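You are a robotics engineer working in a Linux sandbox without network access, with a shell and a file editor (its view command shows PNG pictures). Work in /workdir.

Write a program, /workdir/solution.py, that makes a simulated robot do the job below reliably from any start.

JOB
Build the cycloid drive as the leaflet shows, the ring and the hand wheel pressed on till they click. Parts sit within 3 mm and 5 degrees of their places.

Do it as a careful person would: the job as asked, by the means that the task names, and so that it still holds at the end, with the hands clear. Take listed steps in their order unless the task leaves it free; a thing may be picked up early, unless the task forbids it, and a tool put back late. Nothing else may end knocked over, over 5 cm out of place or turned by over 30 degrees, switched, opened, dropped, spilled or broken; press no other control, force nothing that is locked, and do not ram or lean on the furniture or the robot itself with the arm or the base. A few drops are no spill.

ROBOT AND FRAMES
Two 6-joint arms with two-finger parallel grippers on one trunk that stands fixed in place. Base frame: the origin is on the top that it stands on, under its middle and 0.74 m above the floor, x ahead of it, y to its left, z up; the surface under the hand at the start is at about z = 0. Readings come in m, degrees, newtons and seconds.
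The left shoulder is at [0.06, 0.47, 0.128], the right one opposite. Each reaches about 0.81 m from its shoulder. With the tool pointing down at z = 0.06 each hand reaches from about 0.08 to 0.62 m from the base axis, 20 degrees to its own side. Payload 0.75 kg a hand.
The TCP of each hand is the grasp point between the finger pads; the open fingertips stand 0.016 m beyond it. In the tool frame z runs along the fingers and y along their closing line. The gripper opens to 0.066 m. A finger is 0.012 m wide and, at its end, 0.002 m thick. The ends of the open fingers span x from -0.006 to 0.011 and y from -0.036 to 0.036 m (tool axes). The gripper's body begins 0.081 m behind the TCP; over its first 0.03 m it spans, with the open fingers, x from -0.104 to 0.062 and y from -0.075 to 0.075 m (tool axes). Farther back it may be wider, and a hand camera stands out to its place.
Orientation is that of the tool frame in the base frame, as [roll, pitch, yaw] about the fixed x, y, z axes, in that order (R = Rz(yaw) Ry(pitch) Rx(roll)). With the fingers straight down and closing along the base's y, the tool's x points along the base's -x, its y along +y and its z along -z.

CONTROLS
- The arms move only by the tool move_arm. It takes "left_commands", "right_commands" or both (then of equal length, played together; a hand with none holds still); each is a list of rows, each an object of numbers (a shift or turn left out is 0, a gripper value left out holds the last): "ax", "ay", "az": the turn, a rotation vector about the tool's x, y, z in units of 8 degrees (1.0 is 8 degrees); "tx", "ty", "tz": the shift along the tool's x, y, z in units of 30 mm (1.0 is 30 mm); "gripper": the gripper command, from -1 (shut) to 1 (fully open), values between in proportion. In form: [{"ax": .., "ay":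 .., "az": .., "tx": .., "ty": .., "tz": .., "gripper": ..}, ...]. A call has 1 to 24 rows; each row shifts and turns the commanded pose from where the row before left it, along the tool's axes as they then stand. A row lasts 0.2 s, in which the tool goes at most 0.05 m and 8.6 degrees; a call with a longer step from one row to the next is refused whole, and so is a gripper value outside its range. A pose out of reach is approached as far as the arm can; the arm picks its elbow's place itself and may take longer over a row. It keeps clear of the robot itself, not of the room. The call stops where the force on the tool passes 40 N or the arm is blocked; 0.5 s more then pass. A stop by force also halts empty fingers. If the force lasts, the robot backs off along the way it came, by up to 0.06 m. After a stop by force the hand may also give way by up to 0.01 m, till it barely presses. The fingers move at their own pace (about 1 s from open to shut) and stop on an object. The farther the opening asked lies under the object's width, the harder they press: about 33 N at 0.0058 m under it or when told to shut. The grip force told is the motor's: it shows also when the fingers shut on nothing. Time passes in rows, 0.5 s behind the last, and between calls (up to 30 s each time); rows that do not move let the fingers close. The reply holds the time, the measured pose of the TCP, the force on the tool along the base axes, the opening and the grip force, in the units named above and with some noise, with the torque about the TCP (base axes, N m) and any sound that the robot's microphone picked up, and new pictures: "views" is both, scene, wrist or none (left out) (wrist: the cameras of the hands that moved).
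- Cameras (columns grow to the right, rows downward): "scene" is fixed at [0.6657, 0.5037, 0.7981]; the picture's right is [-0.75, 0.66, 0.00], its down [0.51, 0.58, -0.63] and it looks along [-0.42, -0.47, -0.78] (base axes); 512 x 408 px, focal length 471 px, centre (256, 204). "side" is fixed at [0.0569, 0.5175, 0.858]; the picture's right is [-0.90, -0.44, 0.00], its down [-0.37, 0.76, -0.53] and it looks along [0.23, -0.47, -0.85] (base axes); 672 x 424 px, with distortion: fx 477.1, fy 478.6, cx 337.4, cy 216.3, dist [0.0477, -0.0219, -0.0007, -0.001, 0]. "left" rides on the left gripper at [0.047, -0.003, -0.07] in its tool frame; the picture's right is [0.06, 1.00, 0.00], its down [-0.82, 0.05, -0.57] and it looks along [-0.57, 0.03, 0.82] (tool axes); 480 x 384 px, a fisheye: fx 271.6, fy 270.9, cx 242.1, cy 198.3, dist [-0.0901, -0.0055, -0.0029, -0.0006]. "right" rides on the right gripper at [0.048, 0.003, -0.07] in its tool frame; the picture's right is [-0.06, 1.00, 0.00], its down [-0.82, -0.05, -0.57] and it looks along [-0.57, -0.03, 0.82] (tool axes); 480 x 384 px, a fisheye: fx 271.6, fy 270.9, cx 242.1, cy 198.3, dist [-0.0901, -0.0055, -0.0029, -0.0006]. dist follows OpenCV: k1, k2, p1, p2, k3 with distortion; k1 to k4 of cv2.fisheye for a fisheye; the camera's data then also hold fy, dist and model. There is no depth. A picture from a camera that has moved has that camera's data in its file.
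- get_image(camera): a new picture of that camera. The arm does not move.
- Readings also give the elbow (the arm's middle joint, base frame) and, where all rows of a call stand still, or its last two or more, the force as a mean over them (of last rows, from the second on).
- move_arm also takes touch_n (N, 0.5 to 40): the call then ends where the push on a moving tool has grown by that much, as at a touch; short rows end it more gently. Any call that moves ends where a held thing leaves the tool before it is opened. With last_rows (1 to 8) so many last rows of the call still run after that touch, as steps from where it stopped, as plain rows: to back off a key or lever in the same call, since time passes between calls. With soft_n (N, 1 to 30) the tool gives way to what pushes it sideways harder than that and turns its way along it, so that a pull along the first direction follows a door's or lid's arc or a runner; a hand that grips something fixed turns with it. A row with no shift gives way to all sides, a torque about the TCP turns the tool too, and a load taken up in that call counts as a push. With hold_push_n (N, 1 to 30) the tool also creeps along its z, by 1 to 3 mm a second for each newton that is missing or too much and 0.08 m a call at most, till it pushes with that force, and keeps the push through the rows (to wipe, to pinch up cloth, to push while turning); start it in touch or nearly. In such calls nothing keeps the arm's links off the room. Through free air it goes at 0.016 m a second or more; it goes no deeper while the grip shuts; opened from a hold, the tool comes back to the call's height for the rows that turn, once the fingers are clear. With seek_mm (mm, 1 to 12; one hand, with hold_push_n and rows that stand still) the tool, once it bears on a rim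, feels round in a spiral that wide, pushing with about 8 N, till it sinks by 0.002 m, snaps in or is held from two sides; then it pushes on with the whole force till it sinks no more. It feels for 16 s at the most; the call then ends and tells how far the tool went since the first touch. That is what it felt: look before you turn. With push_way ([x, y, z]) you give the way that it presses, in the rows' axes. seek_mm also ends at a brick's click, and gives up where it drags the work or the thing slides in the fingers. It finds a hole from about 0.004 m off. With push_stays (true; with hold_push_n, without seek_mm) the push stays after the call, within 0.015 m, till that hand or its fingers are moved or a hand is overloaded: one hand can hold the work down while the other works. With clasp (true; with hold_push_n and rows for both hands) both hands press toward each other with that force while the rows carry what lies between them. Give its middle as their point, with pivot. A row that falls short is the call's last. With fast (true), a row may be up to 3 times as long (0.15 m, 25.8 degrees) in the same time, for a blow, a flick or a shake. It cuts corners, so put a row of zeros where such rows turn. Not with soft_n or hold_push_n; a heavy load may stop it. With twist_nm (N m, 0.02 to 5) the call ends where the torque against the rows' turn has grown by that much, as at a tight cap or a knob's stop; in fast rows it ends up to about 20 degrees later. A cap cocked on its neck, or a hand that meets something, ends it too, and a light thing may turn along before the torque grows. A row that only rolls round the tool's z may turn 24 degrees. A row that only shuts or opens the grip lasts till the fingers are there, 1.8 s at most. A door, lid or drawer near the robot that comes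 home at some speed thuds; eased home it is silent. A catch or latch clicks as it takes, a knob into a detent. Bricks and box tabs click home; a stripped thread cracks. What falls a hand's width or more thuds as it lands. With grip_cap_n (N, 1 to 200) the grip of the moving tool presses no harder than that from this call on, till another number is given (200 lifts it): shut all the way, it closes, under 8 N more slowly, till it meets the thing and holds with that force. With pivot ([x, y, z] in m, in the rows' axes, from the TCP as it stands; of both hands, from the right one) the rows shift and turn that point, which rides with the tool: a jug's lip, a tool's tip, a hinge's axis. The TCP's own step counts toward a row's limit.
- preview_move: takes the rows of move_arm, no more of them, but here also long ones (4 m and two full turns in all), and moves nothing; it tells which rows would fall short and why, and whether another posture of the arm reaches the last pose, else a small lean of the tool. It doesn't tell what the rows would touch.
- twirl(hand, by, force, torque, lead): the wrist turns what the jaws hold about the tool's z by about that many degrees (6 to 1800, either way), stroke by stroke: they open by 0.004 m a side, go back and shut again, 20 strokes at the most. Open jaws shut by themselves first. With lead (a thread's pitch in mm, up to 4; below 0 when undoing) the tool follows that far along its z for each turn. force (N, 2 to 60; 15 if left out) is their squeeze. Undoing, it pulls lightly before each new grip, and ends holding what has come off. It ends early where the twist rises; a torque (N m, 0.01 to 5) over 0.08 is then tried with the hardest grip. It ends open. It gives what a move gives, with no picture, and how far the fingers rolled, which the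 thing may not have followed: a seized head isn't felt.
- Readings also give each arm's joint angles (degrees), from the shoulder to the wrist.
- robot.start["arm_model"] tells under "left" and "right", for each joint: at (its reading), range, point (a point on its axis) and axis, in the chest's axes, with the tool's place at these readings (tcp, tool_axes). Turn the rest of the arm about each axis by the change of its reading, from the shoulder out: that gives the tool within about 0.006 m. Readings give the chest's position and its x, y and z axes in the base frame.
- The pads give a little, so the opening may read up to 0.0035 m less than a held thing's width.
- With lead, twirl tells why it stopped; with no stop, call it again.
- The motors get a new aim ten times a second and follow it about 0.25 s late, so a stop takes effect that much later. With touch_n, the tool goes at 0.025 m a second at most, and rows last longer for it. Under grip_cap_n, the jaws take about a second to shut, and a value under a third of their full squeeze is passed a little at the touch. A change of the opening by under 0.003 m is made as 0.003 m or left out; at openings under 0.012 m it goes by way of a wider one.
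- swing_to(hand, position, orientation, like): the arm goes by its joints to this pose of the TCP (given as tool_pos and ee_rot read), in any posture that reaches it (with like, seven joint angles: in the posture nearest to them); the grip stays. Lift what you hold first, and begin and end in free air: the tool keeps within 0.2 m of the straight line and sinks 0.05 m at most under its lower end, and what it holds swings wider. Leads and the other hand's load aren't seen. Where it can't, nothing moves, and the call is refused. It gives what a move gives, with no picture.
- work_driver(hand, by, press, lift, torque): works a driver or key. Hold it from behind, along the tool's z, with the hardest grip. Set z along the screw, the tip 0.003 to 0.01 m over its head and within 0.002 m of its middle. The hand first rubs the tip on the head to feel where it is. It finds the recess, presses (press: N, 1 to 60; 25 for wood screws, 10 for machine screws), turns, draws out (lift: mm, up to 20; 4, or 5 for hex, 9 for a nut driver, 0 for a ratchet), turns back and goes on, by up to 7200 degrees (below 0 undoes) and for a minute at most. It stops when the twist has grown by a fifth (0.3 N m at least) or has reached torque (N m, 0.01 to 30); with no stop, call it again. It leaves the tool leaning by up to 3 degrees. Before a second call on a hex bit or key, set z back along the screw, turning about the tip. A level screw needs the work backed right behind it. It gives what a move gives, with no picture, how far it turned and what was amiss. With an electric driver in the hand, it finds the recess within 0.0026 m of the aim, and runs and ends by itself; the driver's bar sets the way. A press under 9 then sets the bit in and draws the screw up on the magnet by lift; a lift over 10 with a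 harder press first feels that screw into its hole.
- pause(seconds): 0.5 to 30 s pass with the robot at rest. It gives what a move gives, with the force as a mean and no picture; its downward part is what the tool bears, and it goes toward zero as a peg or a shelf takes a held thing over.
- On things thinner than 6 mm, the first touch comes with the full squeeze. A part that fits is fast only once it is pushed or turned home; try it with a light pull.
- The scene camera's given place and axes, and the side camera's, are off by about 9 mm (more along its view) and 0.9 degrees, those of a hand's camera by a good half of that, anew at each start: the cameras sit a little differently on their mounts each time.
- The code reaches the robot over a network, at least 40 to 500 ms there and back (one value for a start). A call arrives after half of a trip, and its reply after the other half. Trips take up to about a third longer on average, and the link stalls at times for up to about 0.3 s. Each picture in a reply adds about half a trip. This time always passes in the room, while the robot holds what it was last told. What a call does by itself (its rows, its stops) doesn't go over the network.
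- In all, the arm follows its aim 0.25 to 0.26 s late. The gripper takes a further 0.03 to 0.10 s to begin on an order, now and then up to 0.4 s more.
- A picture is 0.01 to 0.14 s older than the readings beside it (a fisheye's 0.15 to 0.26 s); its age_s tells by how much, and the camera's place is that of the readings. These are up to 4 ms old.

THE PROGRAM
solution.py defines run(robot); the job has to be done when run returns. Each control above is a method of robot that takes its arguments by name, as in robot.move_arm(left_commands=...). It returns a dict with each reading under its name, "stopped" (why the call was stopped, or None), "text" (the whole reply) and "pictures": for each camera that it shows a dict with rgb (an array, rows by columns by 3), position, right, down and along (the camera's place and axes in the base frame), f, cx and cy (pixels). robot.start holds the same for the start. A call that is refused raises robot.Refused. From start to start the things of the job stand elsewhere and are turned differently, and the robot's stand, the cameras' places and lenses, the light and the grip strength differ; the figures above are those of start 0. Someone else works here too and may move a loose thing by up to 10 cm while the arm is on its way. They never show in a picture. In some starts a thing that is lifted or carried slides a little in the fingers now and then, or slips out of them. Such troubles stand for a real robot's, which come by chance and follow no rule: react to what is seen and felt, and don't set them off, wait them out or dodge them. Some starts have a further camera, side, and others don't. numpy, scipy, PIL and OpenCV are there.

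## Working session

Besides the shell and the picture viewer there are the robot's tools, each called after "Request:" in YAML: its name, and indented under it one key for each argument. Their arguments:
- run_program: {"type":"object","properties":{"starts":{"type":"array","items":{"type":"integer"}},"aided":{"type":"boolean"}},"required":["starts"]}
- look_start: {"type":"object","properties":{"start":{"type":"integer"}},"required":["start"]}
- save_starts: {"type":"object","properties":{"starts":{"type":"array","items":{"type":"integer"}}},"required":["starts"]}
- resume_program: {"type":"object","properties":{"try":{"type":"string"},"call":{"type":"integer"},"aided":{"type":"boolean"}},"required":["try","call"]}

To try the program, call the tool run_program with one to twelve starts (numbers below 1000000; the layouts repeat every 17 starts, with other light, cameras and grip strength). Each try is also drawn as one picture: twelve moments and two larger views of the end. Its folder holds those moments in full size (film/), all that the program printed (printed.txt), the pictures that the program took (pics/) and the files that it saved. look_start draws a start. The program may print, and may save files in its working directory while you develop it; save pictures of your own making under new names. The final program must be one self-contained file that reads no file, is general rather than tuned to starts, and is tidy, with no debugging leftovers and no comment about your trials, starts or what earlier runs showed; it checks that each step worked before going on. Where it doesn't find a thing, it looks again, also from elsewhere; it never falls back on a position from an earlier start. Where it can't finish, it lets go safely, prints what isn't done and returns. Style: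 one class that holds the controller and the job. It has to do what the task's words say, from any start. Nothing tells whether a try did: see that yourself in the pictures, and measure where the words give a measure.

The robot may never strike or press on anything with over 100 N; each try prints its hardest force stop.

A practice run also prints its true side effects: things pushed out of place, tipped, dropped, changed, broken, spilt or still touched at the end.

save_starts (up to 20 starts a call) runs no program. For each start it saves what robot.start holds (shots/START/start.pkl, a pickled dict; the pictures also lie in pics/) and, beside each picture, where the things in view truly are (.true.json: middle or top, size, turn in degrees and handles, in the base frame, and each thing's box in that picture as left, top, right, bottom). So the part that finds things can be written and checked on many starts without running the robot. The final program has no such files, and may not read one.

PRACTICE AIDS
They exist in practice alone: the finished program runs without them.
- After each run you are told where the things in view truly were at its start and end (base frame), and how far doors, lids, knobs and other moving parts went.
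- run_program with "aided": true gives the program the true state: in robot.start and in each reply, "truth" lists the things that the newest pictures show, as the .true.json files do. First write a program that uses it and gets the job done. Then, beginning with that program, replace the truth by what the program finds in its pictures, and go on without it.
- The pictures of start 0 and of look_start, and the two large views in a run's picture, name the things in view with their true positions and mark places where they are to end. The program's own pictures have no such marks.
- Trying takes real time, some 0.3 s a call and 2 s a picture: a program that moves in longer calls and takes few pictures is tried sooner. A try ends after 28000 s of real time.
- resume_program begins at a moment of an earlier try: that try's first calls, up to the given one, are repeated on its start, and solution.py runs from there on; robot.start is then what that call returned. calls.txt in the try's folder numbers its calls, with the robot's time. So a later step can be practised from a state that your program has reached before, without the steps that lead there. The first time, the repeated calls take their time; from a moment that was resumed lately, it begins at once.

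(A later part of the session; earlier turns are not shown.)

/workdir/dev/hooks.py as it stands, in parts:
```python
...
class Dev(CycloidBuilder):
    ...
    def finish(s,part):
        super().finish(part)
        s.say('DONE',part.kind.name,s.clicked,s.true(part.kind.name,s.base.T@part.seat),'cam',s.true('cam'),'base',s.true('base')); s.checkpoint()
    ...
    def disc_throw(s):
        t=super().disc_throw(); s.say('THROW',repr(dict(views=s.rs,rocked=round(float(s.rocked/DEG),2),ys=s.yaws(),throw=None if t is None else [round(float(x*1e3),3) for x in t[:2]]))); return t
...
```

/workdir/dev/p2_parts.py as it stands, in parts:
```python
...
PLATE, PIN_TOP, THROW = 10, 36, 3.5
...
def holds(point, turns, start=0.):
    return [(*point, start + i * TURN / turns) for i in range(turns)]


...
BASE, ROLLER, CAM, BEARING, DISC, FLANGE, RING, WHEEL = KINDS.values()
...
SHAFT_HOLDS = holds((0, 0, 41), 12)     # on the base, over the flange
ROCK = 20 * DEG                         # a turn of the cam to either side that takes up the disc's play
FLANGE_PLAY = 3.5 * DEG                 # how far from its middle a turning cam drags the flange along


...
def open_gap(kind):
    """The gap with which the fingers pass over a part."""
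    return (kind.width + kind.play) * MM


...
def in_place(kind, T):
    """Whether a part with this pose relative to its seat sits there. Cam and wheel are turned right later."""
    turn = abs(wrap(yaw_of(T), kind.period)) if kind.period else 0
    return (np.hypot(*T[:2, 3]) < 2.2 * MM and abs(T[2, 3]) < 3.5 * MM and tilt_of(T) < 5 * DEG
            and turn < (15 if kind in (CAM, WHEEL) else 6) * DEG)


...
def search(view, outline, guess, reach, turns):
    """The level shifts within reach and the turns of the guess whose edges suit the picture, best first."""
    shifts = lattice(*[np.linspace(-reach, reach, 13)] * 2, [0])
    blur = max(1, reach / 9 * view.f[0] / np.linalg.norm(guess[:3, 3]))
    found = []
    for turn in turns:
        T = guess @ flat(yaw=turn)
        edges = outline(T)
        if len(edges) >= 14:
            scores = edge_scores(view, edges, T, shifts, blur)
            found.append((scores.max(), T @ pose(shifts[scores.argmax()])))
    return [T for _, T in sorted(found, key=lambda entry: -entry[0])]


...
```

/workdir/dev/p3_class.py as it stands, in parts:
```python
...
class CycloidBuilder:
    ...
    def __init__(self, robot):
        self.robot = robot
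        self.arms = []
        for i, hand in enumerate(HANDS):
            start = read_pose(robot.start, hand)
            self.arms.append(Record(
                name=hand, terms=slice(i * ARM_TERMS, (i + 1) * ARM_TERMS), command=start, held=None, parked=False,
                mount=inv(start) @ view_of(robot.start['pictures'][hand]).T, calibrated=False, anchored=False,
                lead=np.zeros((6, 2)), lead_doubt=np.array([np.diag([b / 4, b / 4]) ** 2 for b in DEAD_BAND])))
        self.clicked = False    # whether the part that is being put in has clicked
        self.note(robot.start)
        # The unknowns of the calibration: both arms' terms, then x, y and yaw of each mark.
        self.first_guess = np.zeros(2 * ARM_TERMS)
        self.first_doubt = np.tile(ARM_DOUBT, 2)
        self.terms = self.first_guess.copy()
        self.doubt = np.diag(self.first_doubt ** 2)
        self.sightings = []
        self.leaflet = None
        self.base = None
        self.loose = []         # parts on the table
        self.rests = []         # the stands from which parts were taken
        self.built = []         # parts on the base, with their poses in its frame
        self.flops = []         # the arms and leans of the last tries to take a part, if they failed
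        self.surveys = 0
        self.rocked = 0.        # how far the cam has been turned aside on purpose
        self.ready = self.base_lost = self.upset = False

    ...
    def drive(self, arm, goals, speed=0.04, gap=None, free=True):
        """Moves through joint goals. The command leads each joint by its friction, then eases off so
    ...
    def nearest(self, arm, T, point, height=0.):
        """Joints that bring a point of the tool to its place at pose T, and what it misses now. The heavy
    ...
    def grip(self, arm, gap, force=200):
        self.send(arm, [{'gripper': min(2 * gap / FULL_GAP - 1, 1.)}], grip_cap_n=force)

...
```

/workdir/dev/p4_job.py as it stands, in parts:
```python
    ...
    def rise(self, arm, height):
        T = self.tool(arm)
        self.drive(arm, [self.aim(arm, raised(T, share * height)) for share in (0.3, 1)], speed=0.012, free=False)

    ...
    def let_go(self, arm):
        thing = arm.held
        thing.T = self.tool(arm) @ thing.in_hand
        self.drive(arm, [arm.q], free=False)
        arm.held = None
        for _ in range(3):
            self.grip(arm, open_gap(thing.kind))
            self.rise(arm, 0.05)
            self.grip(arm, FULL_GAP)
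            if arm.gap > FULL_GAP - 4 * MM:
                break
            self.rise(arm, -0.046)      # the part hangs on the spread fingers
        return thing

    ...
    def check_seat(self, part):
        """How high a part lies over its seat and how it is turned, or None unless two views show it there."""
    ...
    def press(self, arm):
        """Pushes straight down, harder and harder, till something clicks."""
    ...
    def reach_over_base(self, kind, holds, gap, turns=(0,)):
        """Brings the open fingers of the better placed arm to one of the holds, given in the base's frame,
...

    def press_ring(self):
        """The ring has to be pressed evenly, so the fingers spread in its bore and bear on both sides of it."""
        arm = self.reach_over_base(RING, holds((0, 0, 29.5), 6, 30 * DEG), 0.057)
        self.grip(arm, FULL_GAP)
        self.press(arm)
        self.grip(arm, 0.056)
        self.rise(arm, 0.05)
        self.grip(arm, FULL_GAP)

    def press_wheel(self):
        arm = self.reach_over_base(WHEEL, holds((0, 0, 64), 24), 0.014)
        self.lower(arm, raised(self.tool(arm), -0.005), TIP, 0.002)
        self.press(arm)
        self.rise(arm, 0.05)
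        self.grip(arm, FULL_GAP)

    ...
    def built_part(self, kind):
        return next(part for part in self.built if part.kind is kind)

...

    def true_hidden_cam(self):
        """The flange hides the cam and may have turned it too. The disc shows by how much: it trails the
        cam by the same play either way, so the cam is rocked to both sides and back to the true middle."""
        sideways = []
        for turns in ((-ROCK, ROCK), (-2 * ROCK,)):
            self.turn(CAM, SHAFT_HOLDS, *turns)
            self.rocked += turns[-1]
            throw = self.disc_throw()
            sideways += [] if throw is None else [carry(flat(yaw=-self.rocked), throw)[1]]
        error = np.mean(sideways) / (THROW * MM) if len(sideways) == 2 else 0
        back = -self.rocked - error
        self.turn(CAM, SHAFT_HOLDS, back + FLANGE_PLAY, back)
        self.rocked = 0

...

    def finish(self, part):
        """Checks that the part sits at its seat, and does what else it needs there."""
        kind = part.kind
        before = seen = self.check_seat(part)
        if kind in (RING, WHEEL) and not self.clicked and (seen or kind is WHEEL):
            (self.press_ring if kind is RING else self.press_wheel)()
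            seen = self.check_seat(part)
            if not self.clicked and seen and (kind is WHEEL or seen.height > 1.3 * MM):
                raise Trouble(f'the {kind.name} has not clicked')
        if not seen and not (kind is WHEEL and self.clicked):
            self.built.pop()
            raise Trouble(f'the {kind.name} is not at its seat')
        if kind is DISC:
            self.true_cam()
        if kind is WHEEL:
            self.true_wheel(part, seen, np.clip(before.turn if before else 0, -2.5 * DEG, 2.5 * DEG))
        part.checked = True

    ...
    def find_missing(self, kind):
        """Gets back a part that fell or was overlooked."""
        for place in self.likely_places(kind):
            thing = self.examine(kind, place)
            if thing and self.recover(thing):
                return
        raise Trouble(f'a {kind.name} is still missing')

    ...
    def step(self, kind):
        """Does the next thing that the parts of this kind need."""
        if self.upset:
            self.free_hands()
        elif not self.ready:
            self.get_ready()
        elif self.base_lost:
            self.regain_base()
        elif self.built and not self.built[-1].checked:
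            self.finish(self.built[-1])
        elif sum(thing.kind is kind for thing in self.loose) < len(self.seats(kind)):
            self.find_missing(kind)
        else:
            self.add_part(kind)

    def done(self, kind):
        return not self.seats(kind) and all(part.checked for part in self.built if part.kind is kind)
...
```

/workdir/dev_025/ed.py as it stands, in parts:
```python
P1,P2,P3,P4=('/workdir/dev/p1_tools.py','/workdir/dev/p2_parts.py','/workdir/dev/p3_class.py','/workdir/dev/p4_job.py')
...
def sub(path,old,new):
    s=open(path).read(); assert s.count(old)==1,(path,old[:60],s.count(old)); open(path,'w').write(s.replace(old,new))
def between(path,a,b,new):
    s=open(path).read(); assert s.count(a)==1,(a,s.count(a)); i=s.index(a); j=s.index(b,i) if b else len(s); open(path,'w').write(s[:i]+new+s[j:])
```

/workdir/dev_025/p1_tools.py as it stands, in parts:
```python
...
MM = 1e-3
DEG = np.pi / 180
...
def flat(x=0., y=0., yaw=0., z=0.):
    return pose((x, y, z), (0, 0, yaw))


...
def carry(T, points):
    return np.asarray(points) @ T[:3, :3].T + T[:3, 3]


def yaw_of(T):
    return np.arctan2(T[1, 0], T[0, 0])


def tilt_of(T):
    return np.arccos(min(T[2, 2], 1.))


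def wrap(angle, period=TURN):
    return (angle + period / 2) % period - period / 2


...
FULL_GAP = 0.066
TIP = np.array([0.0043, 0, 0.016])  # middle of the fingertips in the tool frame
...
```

```bash
cd /workdir && cat dev/hooks.py dev/full.py dev/e13.py dev/build.py dev/ed.py dev/drift.py dev/rock.py
```

```text
# ================= dev only
import pickle, time, traceback, base64, zlib
np.set_printoptions(precision=2, suppress=True, linewidth=200)
NAMES={'drive base':'base','roller':'roller','eccentric cam':'cam','cam bearing':'bearing','lobed disc':'disc','output flange':'flange','pin ring':'ring','hand wheel':'wheel'}
LOG=open('log.txt','w'); VIEWS=[]; FITS=[]; MOVES=[]; EXAMS=[]
def log(*a): print(*a,file=LOG,flush=True)
def show(T): return '%s yaw %.1f tilt %.1f'%((T[:3,3]*1e3).round(1),yaw_of(T)/DEG,tilt_of(T)/DEG)
_fit=fit_pose
def fit_pose(view,outline,guess,cov,spans):
    f=_fit(view,outline,guess,cov,spans)
    if f is not None: f.guess=guess; f.cov=cov
    return f
class Counting:
    def __init__(s,robot): s.robot=robot; s.start=robot.start; s.Refused=robot.Refused; s.n=0; s.truth={}; s.t=0
    def __getattr__(s,name):
        def call(**kw):
            s.n+=1; r=getattr(s.robot,name)(**kw); s.t=r.get("time_s",s.t); s.last=r if "left_force" in r else s.last
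            if r.get('truth'): s.truth=r['truth']
            if r.get('stopped'): log('  STOPPED',s.n,r['stopped'])
            for l in r['text'].split('\n'):
                if l and not l.startswith(('time_s','left_','right_','chest ','truth')) and 'joints allow' not in l: log('  TEXT',s.n,l[:240])
            return r
        return call
class Dev(CycloidBuilder):
    def __init__(s,robot):
        if STATE: s.robot=Counting(robot); s.clicked=s.upset=s.base_lost=False; s.ready=True; s.surveys=2; s.rests=[]; s.flops=[]
        else: super().__init__(Counting(robot))
        s.t0=time.time()
    def say(s,*a): log('[%d %.0fs]'%(s.robot.n,s.robot.t),*a)
    def true(s,name,T=None):
        c=[t for t in s.robot.truth if NAMES.get(t['name'])==name]
        if not c: return ''
        t=min(c,key=lambda t:0 if T is None else np.linalg.norm(np.array(t['centre'][:2])-T[:2,3]))
        return 'TRUE %s yaw %s tilt %s'%(np.array([*t['centre'][:2],t['foot_top_z'][0]])*1e3,t['yaw'],t['tilt'])
    def look(s,arm):
        v=super().look(arm); v.id=len(VIEWS); s.last_view=v
        VIEWS.append(dict(rgb=cv2.imencode('.png',v.rgb.astype(np.uint8))[1],f=v.f,c=v.c,dist=v.dist,hand=v.hand,q=v.q,gap=v.gap,T=v.T,mount=v.mount,call=s.robot.n,truth=s.robot.truth))
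        return v
    def record(s,view,thing,fit,tag):
        if fit is None: s.say('  fit',tag,thing.kind.name,'v%d'%view.id,None); return
        FITS.append(dict(view=view.id,name=thing.kind.name,tag=tag,T=fit.T,edges=fit.edges.astype(np.float32),good=fit.good,guess=fit.guess,cov=fit.cov))
        s.say('  fit#%d'%(len(FITS)-1),tag,thing.kind.name,'v%d'%view.id,'%.2f/%d'%(fit.share,len(fit.good)),'d',untwist(inv(fit.guess)@fit.T)/np.repeat([MM,DEG],3),show(view.T@fit.T),s.true(thing.kind.name,view.T@fit.T))
    def accept(s,view,thing,fit,mark,*a):
        s.record(view,thing,fit,'acc'); return super().accept(view,thing,fit,mark,*a)
    def drive(s,arm,goals,*a,**k):
        q0=arm.q; lead=arm.lead.copy()
        try: return super().drive(arm,goals,*a,**k)
        finally: MOVES.append((s.robot.n,arm.name,q0,goals[-1],arm.q,lead+friction(arm.name,goals[-1]),k.get('free',True),s.robot.last[arm.name+'_force'],s.robot.last[arm.name+'_wrist_torque']))
    def settle(s,arm,T,point=TIP,*a,**k):
        n=s.robot.n; super().settle(arm,T,point,*a,**k)
        s.say('  settle True',s.robot.n-n,(carry(s.tool(arm),point)-carry(T,point))*1e3,untwist(s.tool(arm)@inv(T))[3:]/DEG)
    def accept_hold(s,view,fit):
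        s.record(view,view.arm.held,fit,'held'); return super().accept_hold(view,fit)
    def spy(s,f,*a):
        global fit_pose
        old=fit_pose; got=[]
        def fit_pose(*a): got.append((a[0],old(*a))); return got[-1][1]
        try: return f(*a),got
        finally: fit_pose=old
    def inspect(s,view,part):
        T,got=s.spy(super().inspect,view,part)
        s.record(view,part,got[-1][1],'insp'); s.say('INSPECT',part.kind.name,None if T is None else show(T)); return T
    def calibrate_mount(s,arm):
        r,got=s.spy(super().calibrate_mount,arm); s.say('MOUNT',arm.name,'%.2f'%got[-1][1].share)
    def measure(s,view,thing,*a):
        r,got=s.spy(super().measure,view,thing,*a)
        if thing.place=='fallen': s.record(view,thing,got[-1][1],'fall')
        return r
    def examine(s,kind,place):
        s.say('EXAMINE',kind.name,place*1e3,'from v%d'%len(VIEWS)); t0=time.process_time(); n=len(VIEWS)
        EXAMS.append(dict(kind=kind.name,place=place,first=n))
        t=super().examine(kind,place); EXAMS[-1].update(last=len(VIEWS),state=s.frozen())
        s.say('EXAMINED',None if t is None else (show(t.T),t.T[:3,2]),'cpu %.0f'%(time.process_time()-t0),[(x['centre'],x['tilt']) for x in s.robot.truth if NAMES.get(x['name'])==kind.name and np.hypot(*(np.array(x['centre'][:2])-place))<0.09]); return t
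    def rescue(s,thing):
        p=super().rescue(thing); p.target=thing.T; s.say('RESCUE cost',p.cost); return p
    def set_down(s,arm,wish=None):
        t=arm.held; s.say('SETDOWN',t.kind.name); super().set_down(arm,wish); s.peek(arm); s.say('SET',show(t.T),s.true(t.kind.name,t.T))
    def finish(s,part):
        super().finish(part)
        s.say('DONE',part.kind.name,s.clicked,s.true(part.kind.name,s.base.T@part.seat),'cam',s.true('cam'),'base',s.true('base')); s.checkpoint()
    def step(s,kind):
        try: super().step(kind)
        except Trouble as t: s.say('TROUBLE',t,'in',[f.name for f in traceback.extract_tb(t.__traceback__)][2:6]); raise
    def free_hands(s):
        super().free_hands(); s.base and s.checkpoint()
    def pick(s,plan):
        s.say('PICK',plan.thing.kind.name,plan.arm.name,'cost %.1f'%plan.cost,show(plan.thing.T),'lean %.0f'%(180-tilt_of(plan.grasp)/DEG),'to',(plan.target[:3,3]*1e3).round())
        ok=super().pick(plan); s.say('picked',ok,plan.arm.gap); return ok
    def lower(s,arm,T,point,push,*a):
        h=super().lower(arm,T,point,push,*a)
        if arm.held and arm.held.kind in (FLANGE,WHEEL): s.peek(arm)
        s.say('  lower %s push %.0f:'%(arm.held.kind.name if arm.held else 'hand',push*1e3),about_z(arm.q[0]).T@(carry(s.tool(arm),point)-carry(T,point))*1e3,'F',s.robot.last[arm.name+'_force'],s.true('cam') if arm.held and arm.held.kind in (FLANGE,WHEEL) else ''); return h
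    def peek(s,arm): s.robot.get_image(camera=arm.name)
    def cam_turn(s):
        t=super().cam_turn(); s.say('CAMTURN %.1f'%(t/DEG),s.true('cam'),s.true('base')); return t
    def yaws(s):
        t={NAMES.get(x['name']):x['yaw'] for x in s.robot.truth}
        g=lambda n,p:None if n not in t or 'base' not in t else int(round((t[n]-t['base']+p/2)%p-p/2))
        return g('cam',360),g('flange',120),g('disc',60)
    def turn(s,kind,holds,*turns):
        super().turn(kind,holds,*turns); a=next(a for a in s.arms if not a.parked); s.peek(a)
        s.say('TURNED',repr(dict(kind=kind.name,turns=[round(float(t/DEG),2) for t in turns],ys=s.yaws(),roll=round(float(yaw_of(inv(s.base.T)@s.tool(a))/DEG-turns[-1]/DEG),2),lean=round(float(180-tilt_of(s.tool(a))/DEG)))))
    def round_shaft(s):
        s.rs=[]
        for v in super().round_shaft():
            s.rs.append((v.id,len(FITS)-1)); yield v
    def disc_throw(s):
        t=super().disc_throw(); s.say('THROW',repr(dict(views=s.rs,rocked=round(float(s.rocked/DEG),2),ys=s.yaws(),throw=None if t is None else [round(float(x*1e3),3) for x in t[:2]]))); return t
    def take_stock(s,views):
        super().take_stock(views); s.report(); s.checkpoint()
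    def report(s):
        for a in s.arms: s.say(a.name,'off',s.terms[a.terms][:6]/DEG,'sag',s.terms[a.terms][6:12]/DEG,'mount',s.terms[a.terms][12:]/np.repeat([MM,DEG],3),'lead',(a.lead/DEG).T.ravel())
        s.say('leaflet',show(s.leaflet),'base',show(s.base.T))
        s.say('loose',' '.join('%s(%.0f,%.0f,%.0f)'%(t.kind.name,*t.T[:3,3]*1e3) for t in s.loose))
    def frozen(s):
        things=[s.base]+s.loose+s.rests+s.built+[a.held for a in s.arms if a.held]
        for t in things: t.kind=t.kind.name
        blob=pickle.dumps({k:v for k,v in vars(s).items() if k not in('robot','drop','views','t0','last_view') and not callable(v)})
        for t in things: t.kind=KINDS[t.kind]
        return blob
    def checkpoint(s):
        open('state_%d.pkl'%s.robot.n,'wb').write(s.frozen()); s.say('CHECKPOINT')
    def restore(s,blob):
        vars(s).update(pickle.loads(zlib.decompress(base64.b64decode(blob))))
        for t in [s.base]+s.loose+s.rests+s.built+[a.held for a in s.arms if a.held]: t.kind=KINDS[t.kind]
        for t in [s.base]+s.loose: t.place='table'
        for t in s.built: t.place='base'; t.checked=getattr(t,'checked',True)
        s.ready=True
        s.note(s.robot.start)
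def run(robot):
    d=Dev(robot)
    try:
        if STATE: d.restore(STATE)
        experiment(d)
    except Exception: log(traceback.format_exc()); print(traceback.format_exc()[-600:])
    finally:
        pickle.dump((VIEWS,FITS,MOVES),open('dev.pkl','wb')); pickle.dump(EXAMS,open('exams.pkl','wb')); print('calls',d.robot.n,'t',d.robot.t,'real',round(time.time()-d.t0),'cpu',round(time.process_time()))
def experiment(d):
    d.run(); d.report()
def experiment(d):
    global ROCK,FLANGE_PLAY
    for kind in PARTS[:6]:
        patience=26+3*len(d.seats(kind)); d.clicked=False
        while not d.done(kind):
            if patience<0: return
            try: d.step(kind); patience-=1
            except Trouble: d.upset=True; patience-=4
    rng=np.random.default_rng(int(abs(d.base.T[0,3])*1e6))
    for i in range(12):
        ROCK=(20,13,30)[i%3]*DEG; FLANGE_PLAY=(3.5,5,2.5,3.5)[i//3]*DEG
        if i%2: d.turn(CAM,SHAFT_HOLDS,rng.uniform(-9,9)*DEG)
        d.say('CYCLE',repr(dict(rock=round(ROCK/DEG),play=round(FLANGE_PLAY/DEG,1),ys=d.yaws())))
        d.true_hidden_cam()
        if abs(d.yaws()[0] or 0)>25: return
    d.run()
import sys,zlib,base64,glob
src=''.join(open(f).read() for f in sorted(glob.glob('/workdir/dev/p[0-9]_*.py')))
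if len(sys.argv)>1:
    state=base64.b64encode(zlib.compress(open(sys.argv[2],'rb').read())).decode() if len(sys.argv)>2 else ''
    src+=open('/workdir/dev/hooks.py').read()+f'STATE={state!r}\n'+open(sys.argv[1]).read()
compile(src,'solution.py','exec'); open('/workdir/solution.py','w').write(src); print(len(src.split('\n')),'lines')
P1,P2,P3,P4=('/workdir/dev/p1_tools.py','/workdir/dev/p2_parts.py','/workdir/dev/p3_class.py','/workdir/dev/p4_job.py')
H='/workdir/dev/hooks.py'
def sub(path,old,new):
    s=open(path).read(); assert s.count(old)==1,(path,old[:60],s.count(old)); open(path,'w').write(s.replace(old,new))
def between(path,a,b,new):
    s=open(path).read(); assert s.count(a)==1,(a,s.count(a)); i=s.index(a); j=s.index(b,i) if b else len(s); open(path,'w').write(s[:i]+new+s[j:])
import re,glob,sys
for run in sorted(glob.glob(f'runs/{sys.argv[1]}_start*')):
    L=open(run+'/log.txt').read(); out=[]; by=None
    for l in L.split('\n'):
        m=re.search(r'base TRUE \[[^]]*\] yaw (\S+)',l)
        if m: by=float(m.group(1))
        w=lambda y:'%+d'%((float(y)-by+180)%360-180)
        m=re.search(r'DONE (\w+) (\S*).* cam TRUE \[[^]]*\] yaw (\S+)',l)
        if m and m.group(1)!='roller': out.append('%s%s%s'%(m.group(1)[:2].upper(),'*'*(m.group(2)=='True'),w(m.group(3))))
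        m=re.search(r'CAMTURN (\S+) TRUE \[[^]]*\] yaw (\S+)',l)
        if m: out.append('(est %s true %s)'%(m.group(1),w(m.group(2))))
        m=re.search(r'lower (flange|wheel).*TRUE \[[^]]*\] yaw (\S+)',l)
        if m: out.append(m.group(1)[0]+w(m.group(2)))
    print(run[-3:],' '.join(out))
import re,glob,sys,ast,numpy as np
def cycles(run):
    out=[];c=None
    for l in open(run+'/log.txt'):
        m=re.search(r'\] (CYCLE|TURNED|THROW) (\{.*\})',l)
        if not m: continue
        k,d=m.group(1),ast.literal_eval(m.group(2))
        if k=='CYCLE': c=dict(d,turns=[],throws=[],run=run); out.append(c)
        elif c is not None and k=='TURNED' and len(c['turns'])<3: c['turns'].append(d)
        elif c is not None and k=='THROW': c['throws'].append(d)
    return [c for c in out if len(c['turns'])==3]
if __name__=='__main__':
    A=[]
    for run in sorted(glob.glob(f'runs/{sys.argv[1]}_start*')):
        cs=cycles(run); print(run[-3:],'roll',[round(t['roll']) for t in cs[0]['turns']],'lean',[t['lean'] for t in cs[0]['turns']],'views',[len(t['views']) for t in cs[0]['throws']])
        print('   cam0',[c['ys'][0] for c in cs]); print('   cam ',[c['turns'][2]['ys'][0] for c in cs]); print('   fl  ',[c['turns'][2]['ys'][1] for c in cs]); print('   disc',[c['turns'][2]['ys'][2] for c in cs])
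        for c in cs:
            t=c['turns']; y=[c['ys'][0]]+[x['ys'][0] for x in t]
            A.append([c['rock'],c['play'],*t[2]['ys'],*[y[i+1]-y[i]-t[i]['turns'][-1] for i in range(3)]])
    A=np.array(A,float); rms=lambda x:np.sqrt((x**2).mean(0)).round(2)
    for r in sorted(set(A[:,0])): print('rock',r,'mean',A[A[:,0]==r,2:].mean(0).round(2),'rms',rms(A[A[:,0]==r,2:]))
    for r in sorted(set(A[:,1])): print('play',r,'mean',A[A[:,1]==r,2:5].mean(0).round(2),'rms',rms(A[A[:,1]==r,2:5]))
```

```bash
cd /workdir && cat dev/clicks.py; python3 dev/clicks.py 033; ls runs | tail -30; cat dev/t29.py; grep -n "STOPPED" -B12 -A12 runs/033_start163/log.txt | cut -c1-260 | head -80
```

```text
exec(open('/workdir/dev/lib.py').read())
import re,os
for run in sorted(glob.glob('runs/02[1-4]_start*')+glob.glob('runs/03[23]_start*')):
    L=open(run+'/log.txt').read().split('\n'); out=[]; n=None
    for l in L:
        m=re.match(r'\[(\d+) \d+s\]\s+(settle|lower hand)',l)
        if m: n=int(m.group(1)); k=m.group(2)
        m=re.match(r'  TEXT (\d+) heard: .*(snap|click)',l)
        if m: out.append('%s%d'%('R' if k=='settle' else 'W',(int(m.group(1))-n+(k!='settle'))//2))
    print(run[5:8]+run[-4:],*out,end=' | ')
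021t125 R4 | 021t126 R4 W2 | 021t127 | 021t128 | 021t129 | 021t130 R4 | 021t131 R4 W3 | 021t132 R3 W3 | 022t133 R4 W3 | 022t134 R3 W3 | 022t135 R3 W3 | 022t136 R4 W3 | 022t137 R4 W3 | 022t138 R4 W2 | 022t139 R5 W3 | 022t140 R3 W3 | 022t141 R3 W3 | 022t142 R3 W2 | 022t143 R3 W3 | 022t144 R5 W4 | 023t134 R3 W3 | 023t135 R3 W3 | 023t136 R4 W3 | 023t138 R4 R0 | 023t140 R3 W3 | 023t141 R3 W2 | 023t143 | 023t144 | 024t145 R4 W3 | 024t146 R4 W3 | 024t147 R4 W3 | 024t148 R4 W3 | 024t149 R3 W3 | 024t150 R4 W2 | 024t151 R3 W3 | 024t152 R3 W2 | 024t153 R4 W2 | 024t154 R4 W3 | 024t155 R4 W3 | 024t156 R4 W3 | 032t147 R3 | 032t150 R5 | 032t155 R3 | 032t207 R4 | 033t157 R5 W2 | 033t158 R3 W2 | 033t159 R4 W3 | 033t160 R3 W3 | 033t161 R4 W3 | 033t162 R4 W4 | 033t163 R4 W3 | 033t164 R3 W3 | 025_start205
025_start206
025_start207
025_start208
025_start209
025_start210
025_start211
026_start207
027_start207
028_start207
029_start205
030_start205
031_start147
031_start148
031_start150
031_start155
031_start205
031_start207
032_start147
032_start150
032_start155
032_start207
033_start157
033_start158
033_start159
033_start160
033_start161
033_start162
033_start163
033_start164
import pickle,numpy as np,sys
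np.set_printoptions(precision=2,suppress=True,linewidth=170)
rows=pickle.load(open(f'dev/rock_{sys.argv[1]}.pkl','rb')); DEG=np.pi/180
rot=lambda a,p:np.array([[np.cos(a),np.sin(a)],[-np.sin(a),np.cos(a)]])@p
for c in rows:
    th=np.mean([t['ys'][0]-t['rocked'] for t in c['throws']]+[c['ys'][0]]); L=[];S=[];e=0
    for t,m in zip(c['throws'],c['m']):
        a=(t['rocked']+th)*DEG; p=rot(a,m[:,:2].mean(0)-m[:,2:4].mean(0))-[3.5,0]; L.append(p); S.append(rot(a,m[:,2:4].mean(0))); e+=p[1]/7/DEG
    if c['rock']==int(sys.argv[2]) or abs(e)>2.8: print(c['run'][-3:],c['rock'],'th %5.1f err %5.1f'%(th,e),'lags',*L,'|%.2f %.2f|'%tuple(np.linalg.norm(L,axis=1)),'s',*S,'discyaw',np.array([m[:,6].mean() for m in c['m']]),'***'*int(abs(e)>2.5))
364-[581 1076s]   settle True 0 [-0.36 -0.16  0.81] [ 0.21 -0.04  0.17]
365-[582 1079s]   lower ring push 5: [ 0.36  0.13 -5.9 ] F [0.5, 0.0, 0.7] 
366-[583 1081s]   lower ring push 3: [ 0.18 -0.01  1.32] F [0.8, -1.7, 6.7] 
367-[588 1088s]   fit#177 acc base v140 0.93/231 d [ 0.01  0.41  1.04 -0.15 -0.22 -0.04] [346.1  20.3   1. ] yaw 87.3 tilt 0.3 TRUE [347.  24.   0.] yaw 88.0 tilt 0
368-[588 1088s]   fit#178 insp ring v140 0.94/392 d [-0.17 -0.23  1.72 -0.07 -0.4   0.1 ] [346.   19.9  30.7] yaw 35.9 tilt 0.6 TRUE [347.  24.  30.] yaw -67.0 tilt 0
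369-[588 1088s] INSPECT ring [-0.2 -0.2  1.7] yaw 0.1 tilt 0.4
370-[591 1094s]   fit#179 acc base v141 0.93/244 d [-0.25  0.14  0.98 -0.16 -0.25 -0.12] [346.   20.1   1. ] yaw 87.1 tilt 0.3 TRUE [347.  24.   0.] yaw 88.0 tilt 0
371-[591 1094s]   fit#180 insp ring v141 0.88/426 d [-0.23 -0.19  1.83  0.27 -0.17 -0.06] [345.8  19.7  30.8] yaw 35.6 tilt 0.6 TRUE [347.  24.  30.] yaw -67.0 tilt 0
372-[591 1094s] INSPECT ring [-0.2 -0.2  1.8] yaw -0.1 tilt 0.3
373-[594 1102s]   fit#181 acc base v142 0.91/225 d [-0.12 -0.31  0.72 -0.2  -0.17  0.1 ] [346.3  20.    0.7] yaw 87.2 tilt 0.3 TRUE [347.  24.   0.] yaw 88.0 tilt 0
374-[595 1103s]   settle True 1 [0.2  0.1  1.77] [ 0.11 -0.6  -0.03]
375-[597 1106s]   settle True 2 [ 0.58 -0.71 -0.03] [ 0.35 -0.24 -0.02]
376:  STOPPED 609 stopped in row 16 (left hand): the force on the tool passed its limit at 40 N (the readings are from after the stop); the commanded pose is now the measured one
377-  TEXT 609 stops so far: 1, the hardest at 40 N
378-  TEXT 609 stopped in row 16 (left hand): the force on the tool passed its limit at 40 N (the readings are from after the stop); the commanded pose is now the measured one
379-[609 1130s] TROUBLE the left arm was stopped: stopped in row 16 (left hand): the force on the tool passed its limit at 40 N (the readings are from after the stop); the commanded pose is now the measured one in ['finish', 'finish', 'press_ring', 'press']
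380-  TEXT 610 stops so far: 1, the hardest at 40 N
381-  TEXT 611 stops so far: 1, the hardest at 40 N
382-  TEXT 612 stops so far: 1, the hardest at 40 N
383-[612 1134s] CHECKPOINT
384-  TEXT 613 stops so far: 1, the hardest at 40 N
385-[613 1135s]   fit#182 acc base v143 0.54/259 d [-0.21  0.51 -0.5  -0.19  0.01  0.06] [345.7  19.8  -0.5] yaw 87.3 tilt 0.2 TRUE [347.  24.   0.] yaw 88.0 tilt 0
386-[613 1135s]   fit#183 acc base v143 0.54/259 d [-0.21  0.51 -0.5  -0.19  0.01  0.06] [345.7  19.8  -0.5] yaw 87.3 tilt 0.2 TRUE [347.  24.   0.] yaw 88.0 tilt 0
387-[613 1135s]   fit#184 insp ring v143 0.17/405 d [ 0.6  -0.17 -1.03 -0.1   0.37  4.09] [346.2  20.   26.5] yaw 40.0 tilt 0.3 TRUE [348.  24.  89.] yaw -67.0 tilt 3
388-[613 1135s] INSPECT ring None
```

```bash
cd /workdir && cat > /tmp/ed1.py <<'EOF'
exec(open('/workdir/dev/ed.py').read())
between(P4,'    def true_hidden_cam(self):','    def finish(self, part):','''    def rock_cam(self, *stops):
        """Turns the cam through the stops, which count from where it stood before it was rocked."""
        self.turn(CAM, SHAFT_HOLDS, *(stop - self.rocked for stop in stops))
        self.rocked = stops[-1]

    def true_hidden_cam(self):
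        """The flange hides the cam and may have turned it too. The disc shows by how much: it trails the
        cam by the same play either way, so the cam is rocked to both sides and back to the true middle."""
        trails, error = {1: [], -1: []}, None
        for side in (1, -1, 1, -1):
            self.rock_cam(*[-side * ROCK] * (self.rocked * side >= 0), side * ROCK)
            throw = self.disc_throw()
            trails[side] += [] if throw is None else [-side * carry(flat(yaw=-self.rocked), throw)[1]]
            if all(trails.values()):
                forth, back = max(trails[1]), max(trails[-1])
                error = (back - forth) / 2 / (THROW * MM)
                if forth + back > DISC_PLAY:
                    break
        middle = -(error or 0.)
        self.rock_cam(middle - side * FLANGE_PLAY, middle)
        self.rocked = 0.
        if error is None:
            print('The disc is not seen well enough to check the turn of the cam.')
        self.cam_true = abs(middle) < 12 * DEG
        if self.cam_true:
            self.true_flange()

    def true_flange(self):
        """Drags the flange to the middle of its play with a small turn of the cam, there and back."""
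        for _ in range(2):
            seen = self.check_seat(self.built_part(FLANGE))
            if seen is None or abs(seen.turn) < 2.5 * DEG:
                return
            self.turn(CAM, SHAFT_HOLDS, np.sign(seen.turn) * FLANGE_PLAY + seen.turn, 0)

    def true_wheel(self, wheel, seen, wish):
        """The wheel takes the cam along if it turns as it is pressed on, so it is turned back as it was."""
        for _ in range(3):
            if seen is None or (abs(seen.turn - wish) < 2.2 * DEG and abs(seen.turn) < 3.5 * DEG):
                return
            self.turn(WHEEL, holds((0, 0, 47), 8, seen.turn), wish - seen.turn)
            seen = self.check_seat(wheel)

''')
sub(P4,'''        for turn in turns:
            goal, _ = self.nearest(arm, self.base.T @ flat(yaw=turn) @ start, TIP, 2 * MM)
            self.drive(arm, [goal], free=False)
        self.grip(arm, open_gap(kind))
''','''        try:
            for turn in turns:
                goal, _ = self.nearest(arm, self.base.T @ flat(yaw=turn) @ start, TIP, 2 * MM)
                self.drive(arm, [goal], free=False)
        finally:
            self.grip(arm, open_gap(kind))
''')
between(P4,'    def press_ring(self):','    def press_wheel(self):','''    def press_ring(self):
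        """The ring has to be pressed evenly, so the fingers spread in its bore and bear on both sides of it.
        If that fails, they take each of the three lines between the flange's spokes in turn."""
        lines = holds((0, 0, 29.5), 6, 30 * DEG)
        self.presses += 1
        arm = self.reach_over_base(RING, lines if self.presses == 1 else lines[self.presses % 3::3], 0.057)
        self.grip(arm, FULL_GAP)
        try:
            self.press(arm)
        finally:
            self.grip(arm, 0.056)
        self.rise(arm, 0.05)
        self.grip(arm, FULL_GAP)

''')
sub(P4,'''            self.find_missing(kind)
        else:
''','''            self.find_missing(kind)
        elif kind is WHEEL and not self.cam_true:
            self.true_hidden_cam()
        else:
''')
sub(P4,'''            self.grip(arm, FULL_GAP)
        self.upset = False
''','''            self.grip(arm, FULL_GAP)
        self.upset = self.cam_true = False
''')
sub(P3,'''        self.surveys = 0
''','''        self.surveys = self.presses = 0
''')
sub(P3,'self.ready = self.base_lost = self.upset = False','self.ready = self.base_lost = self.upset = self.cam_true = False')
sub(P2,'''ROCK = 20 * DEG                         # a turn of the cam to either side that takes up the disc's play
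FLANGE_PLAY = 3.5 * DEG                 # how far from its middle a turning cam drags the flange along
''','''ROCK = 30 * DEG                         # a turn of the cam to either side that takes up the disc's play
DISC_PLAY = 1 * MM                      # the least by which the disc trails the cam, both ways together
FLANGE_PLAY = 4.5 * DEG                 # how far from its middle a turning cam drags the flange along
''')
sub(P2,'''    """Whether a part with this pose relative to its seat sits there. Cam and wheel are turned right later."""
    turn = abs(wrap(yaw_of(T), kind.period)) if kind.period else 0
    return (np.hypot(*T[:2, 3]) < 2.2 * MM and abs(T[2, 3]) < 3.5 * MM and tilt_of(T) < 5 * DEG
            and turn < (15 if kind in (CAM, WHEEL) else 6) * DEG)
''','''    """Whether a part with this pose relative to its seat sits there. What can turn is turned right later."""
    turn = abs(wrap(yaw_of(T), kind.period)) if kind.period else 0
    return np.hypot(*T[:2, 3]) < 2.2 * MM and abs(T[2, 3]) < 3.5 * MM and tilt_of(T) < 5 * DEG and turn < 15 * DEG
''')
sub(H,"s.clicked=s.upset=s.base_lost=False; s.ready=True;","s.clicked=s.upset=s.base_lost=s.cam_true=False; s.presses=0; s.rocked=0.; s.ready=True;")
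EOF
python3 /tmp/ed1.py && python3 dev/build.py dev/full.py && sed -n 1,140p dev/p1_tools.py
```

```text
2131 lines
"""Builds the cycloid drive with two soft arms, guided by the cameras on the hands.

The joint readings are off by degrees, so each arm is first calibrated from pictures of its
own fingers and of the drive's base. Every part is then found by its colour, measured by its
edges on the table and again in the hand, lowered into place and looked at once more.
Lengths are in metres and angles in radians; only the shapes are drawn in millimetres.
"""
from itertools import product
from types import SimpleNamespace as Record

import cv2
import numpy as np
from scipy.spatial import ConvexHull
from scipy.spatial.transform import Rotation

MM = 1e-3
DEG = np.pi / 180
TURN = 2 * np.pi
HANDS = ('left', 'right')


# ---------------------------------------------------------------- poses

def pose(shift=(0, 0, 0), turn=(0, 0, 0)):
    T = np.eye(4)
    T[:3, :3] = cv2.Rodrigues(np.array(turn, float))[0]
    T[:3, 3] = shift
    return T


def flat(x=0., y=0., yaw=0., z=0.):
    return pose((x, y, z), (0, 0, yaw))


def raised(T, height):
    return pose((0, 0, height)) @ T


def inv(T):
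    back = np.eye(4)
    back[:3, :3] = T[:3, :3].T
    back[:3, 3] = -T[:3, :3].T @ T[:3, 3]
    return back


def twist(x):
    return pose(x[:3], x[3:6])


def untwist(T):
    return np.r_[T[:3, 3], Rotation.from_matrix(T[:3, :3]).as_rotvec()]


def carry(T, points):
    return np.asarray(points) @ T[:3, :3].T + T[:3, 3]


def yaw_of(T):
    return np.arctan2(T[1, 0], T[0, 0])


def tilt_of(T):
    return np.arccos(min(T[2, 2], 1.))


def wrap(angle, period=TURN):
    return (angle + period / 2) % period - period / 2


def turned_like(T, other, period):
    """Of the poses in which a thing looks as it does at T, the one turned most like the other."""
    turn = yaw_of(other) - yaw_of(T)
    return T @ flat(yaw=turn - wrap(turn, period) if period else turn)


def apart(A, B):
    return np.linalg.norm(A[:2, 3] - B[:2, 3])


def spread(level, height, tilt, yaw):
    """Covariance of a pose from its standard deviations in millimetres and degrees."""
    return np.diag(np.square([level * MM, level * MM, height * MM, tilt * DEG, tilt * DEG, yaw * DEG]))


# ---------------------------------------------------------------- arms

SHOULDER = {'left': np.array([0.06, 0.47, 0.128]), 'right': np.array([0.06, -0.47, 0.128])}
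UPPER_ARM, FOREARM, HAND = np.array([0.05955, 0, 0.3]), 0.3, 0.19975
JOINT_LOW = np.array([-150, -70, 30, -80, 12, -166]) * DEG
JOINT_HIGH = np.array([150, 66, 170, 80, 120, 166]) * DEG
REACH = 0.592                       # longest distance from shoulder to wrist that is used
DEAD_BAND = np.array([0.2, 1.0, 0.4, 0.13, 0.2, 0.2]) * DEG
STIFFNESS = np.array([43, 265, 227, 10.4, 37, 10.4])   # of the motors, in N m per radian
LAG = np.array([0.13, 0.08, 0.08, 0.17, 0.18, 0.17]) - 0.08     # seconds by which joints trail the quickest
DOWN = pose(turn=(0, np.pi, 0))
FULL_GAP = 0.066
TIP = np.array([0.0043, 0, 0.016])  # middle of the fingertips in the tool frame


def about_z(a):
    c, s = np.cos(a), np.sin(a)
    return np.array([[c, -s, 0], [s, c, 0], [0, 0, 1]])


def about_y(a):
    c, s = np.cos(a), np.sin(a)
    return np.array([[c, 0, s], [0, 1, 0], [-s, 0, c]])


def chain(hand, q):
    """Pose of the tool, and for each joint its axis and a point on it."""
    waist = about_z(q[0])
    upper = waist @ about_y(q[1])
    fore = upper @ about_y(q[2])
    rolled = fore @ about_z(q[3])
    bent = rolled @ about_y(q[4])
    shoulder = SHOULDER[hand]
    elbow = shoulder + upper @ UPPER_ARM
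    wrist = elbow + fore[:, 2] * FOREARM
    T = np.eye(4)
    T[:3, :3] = bent @ about_z(q[5])
    T[:3, 3] = wrist + bent[:, 2] * HAND
    axes = np.array([waist[:, 2], waist[:, 1], waist[:, 1], fore[:, 2], rolled[:, 1], bent[:, 2]])
    return T, axes, np.array([shoulder, shoulder, elbow, wrist, wrist, wrist])


def wrist_of(hand, T):
    return T[:3, 3] - T[:3, 2] * HAND - SHOULDER[hand]


def joints_for(hand, T):
    wrist, upper = wrist_of(hand, T), np.linalg.norm(UPPER_ARM)
    crook = np.arctan2(UPPER_ARM[0], UPPER_ARM[2])
    bend = np.arccos(np.clip((wrist @ wrist - upper ** 2 - FOREARM ** 2) / (2 * upper * FOREARM), -1, 1))
    waist = np.arctan2(wrist[1], wrist[0])
    lean = (np.arctan2(np.hypot(wrist[0], wrist[1]), wrist[2]) - crook
            - np.arctan2(FOREARM * np.sin(bend), upper + FOREARM * np.cos(bend)))
    M = (about_z(waist) @ about_y(lean + bend + crook)).T @ T[:3, :3]
    return np.array([waist, lean, bend + crook, np.arctan2(M[1, 2], M[0, 2]),
                     np.arccos(np.clip(M[2, 2], -1, 1)), np.arctan2(M[2, 1], -M[2, 0])])
```

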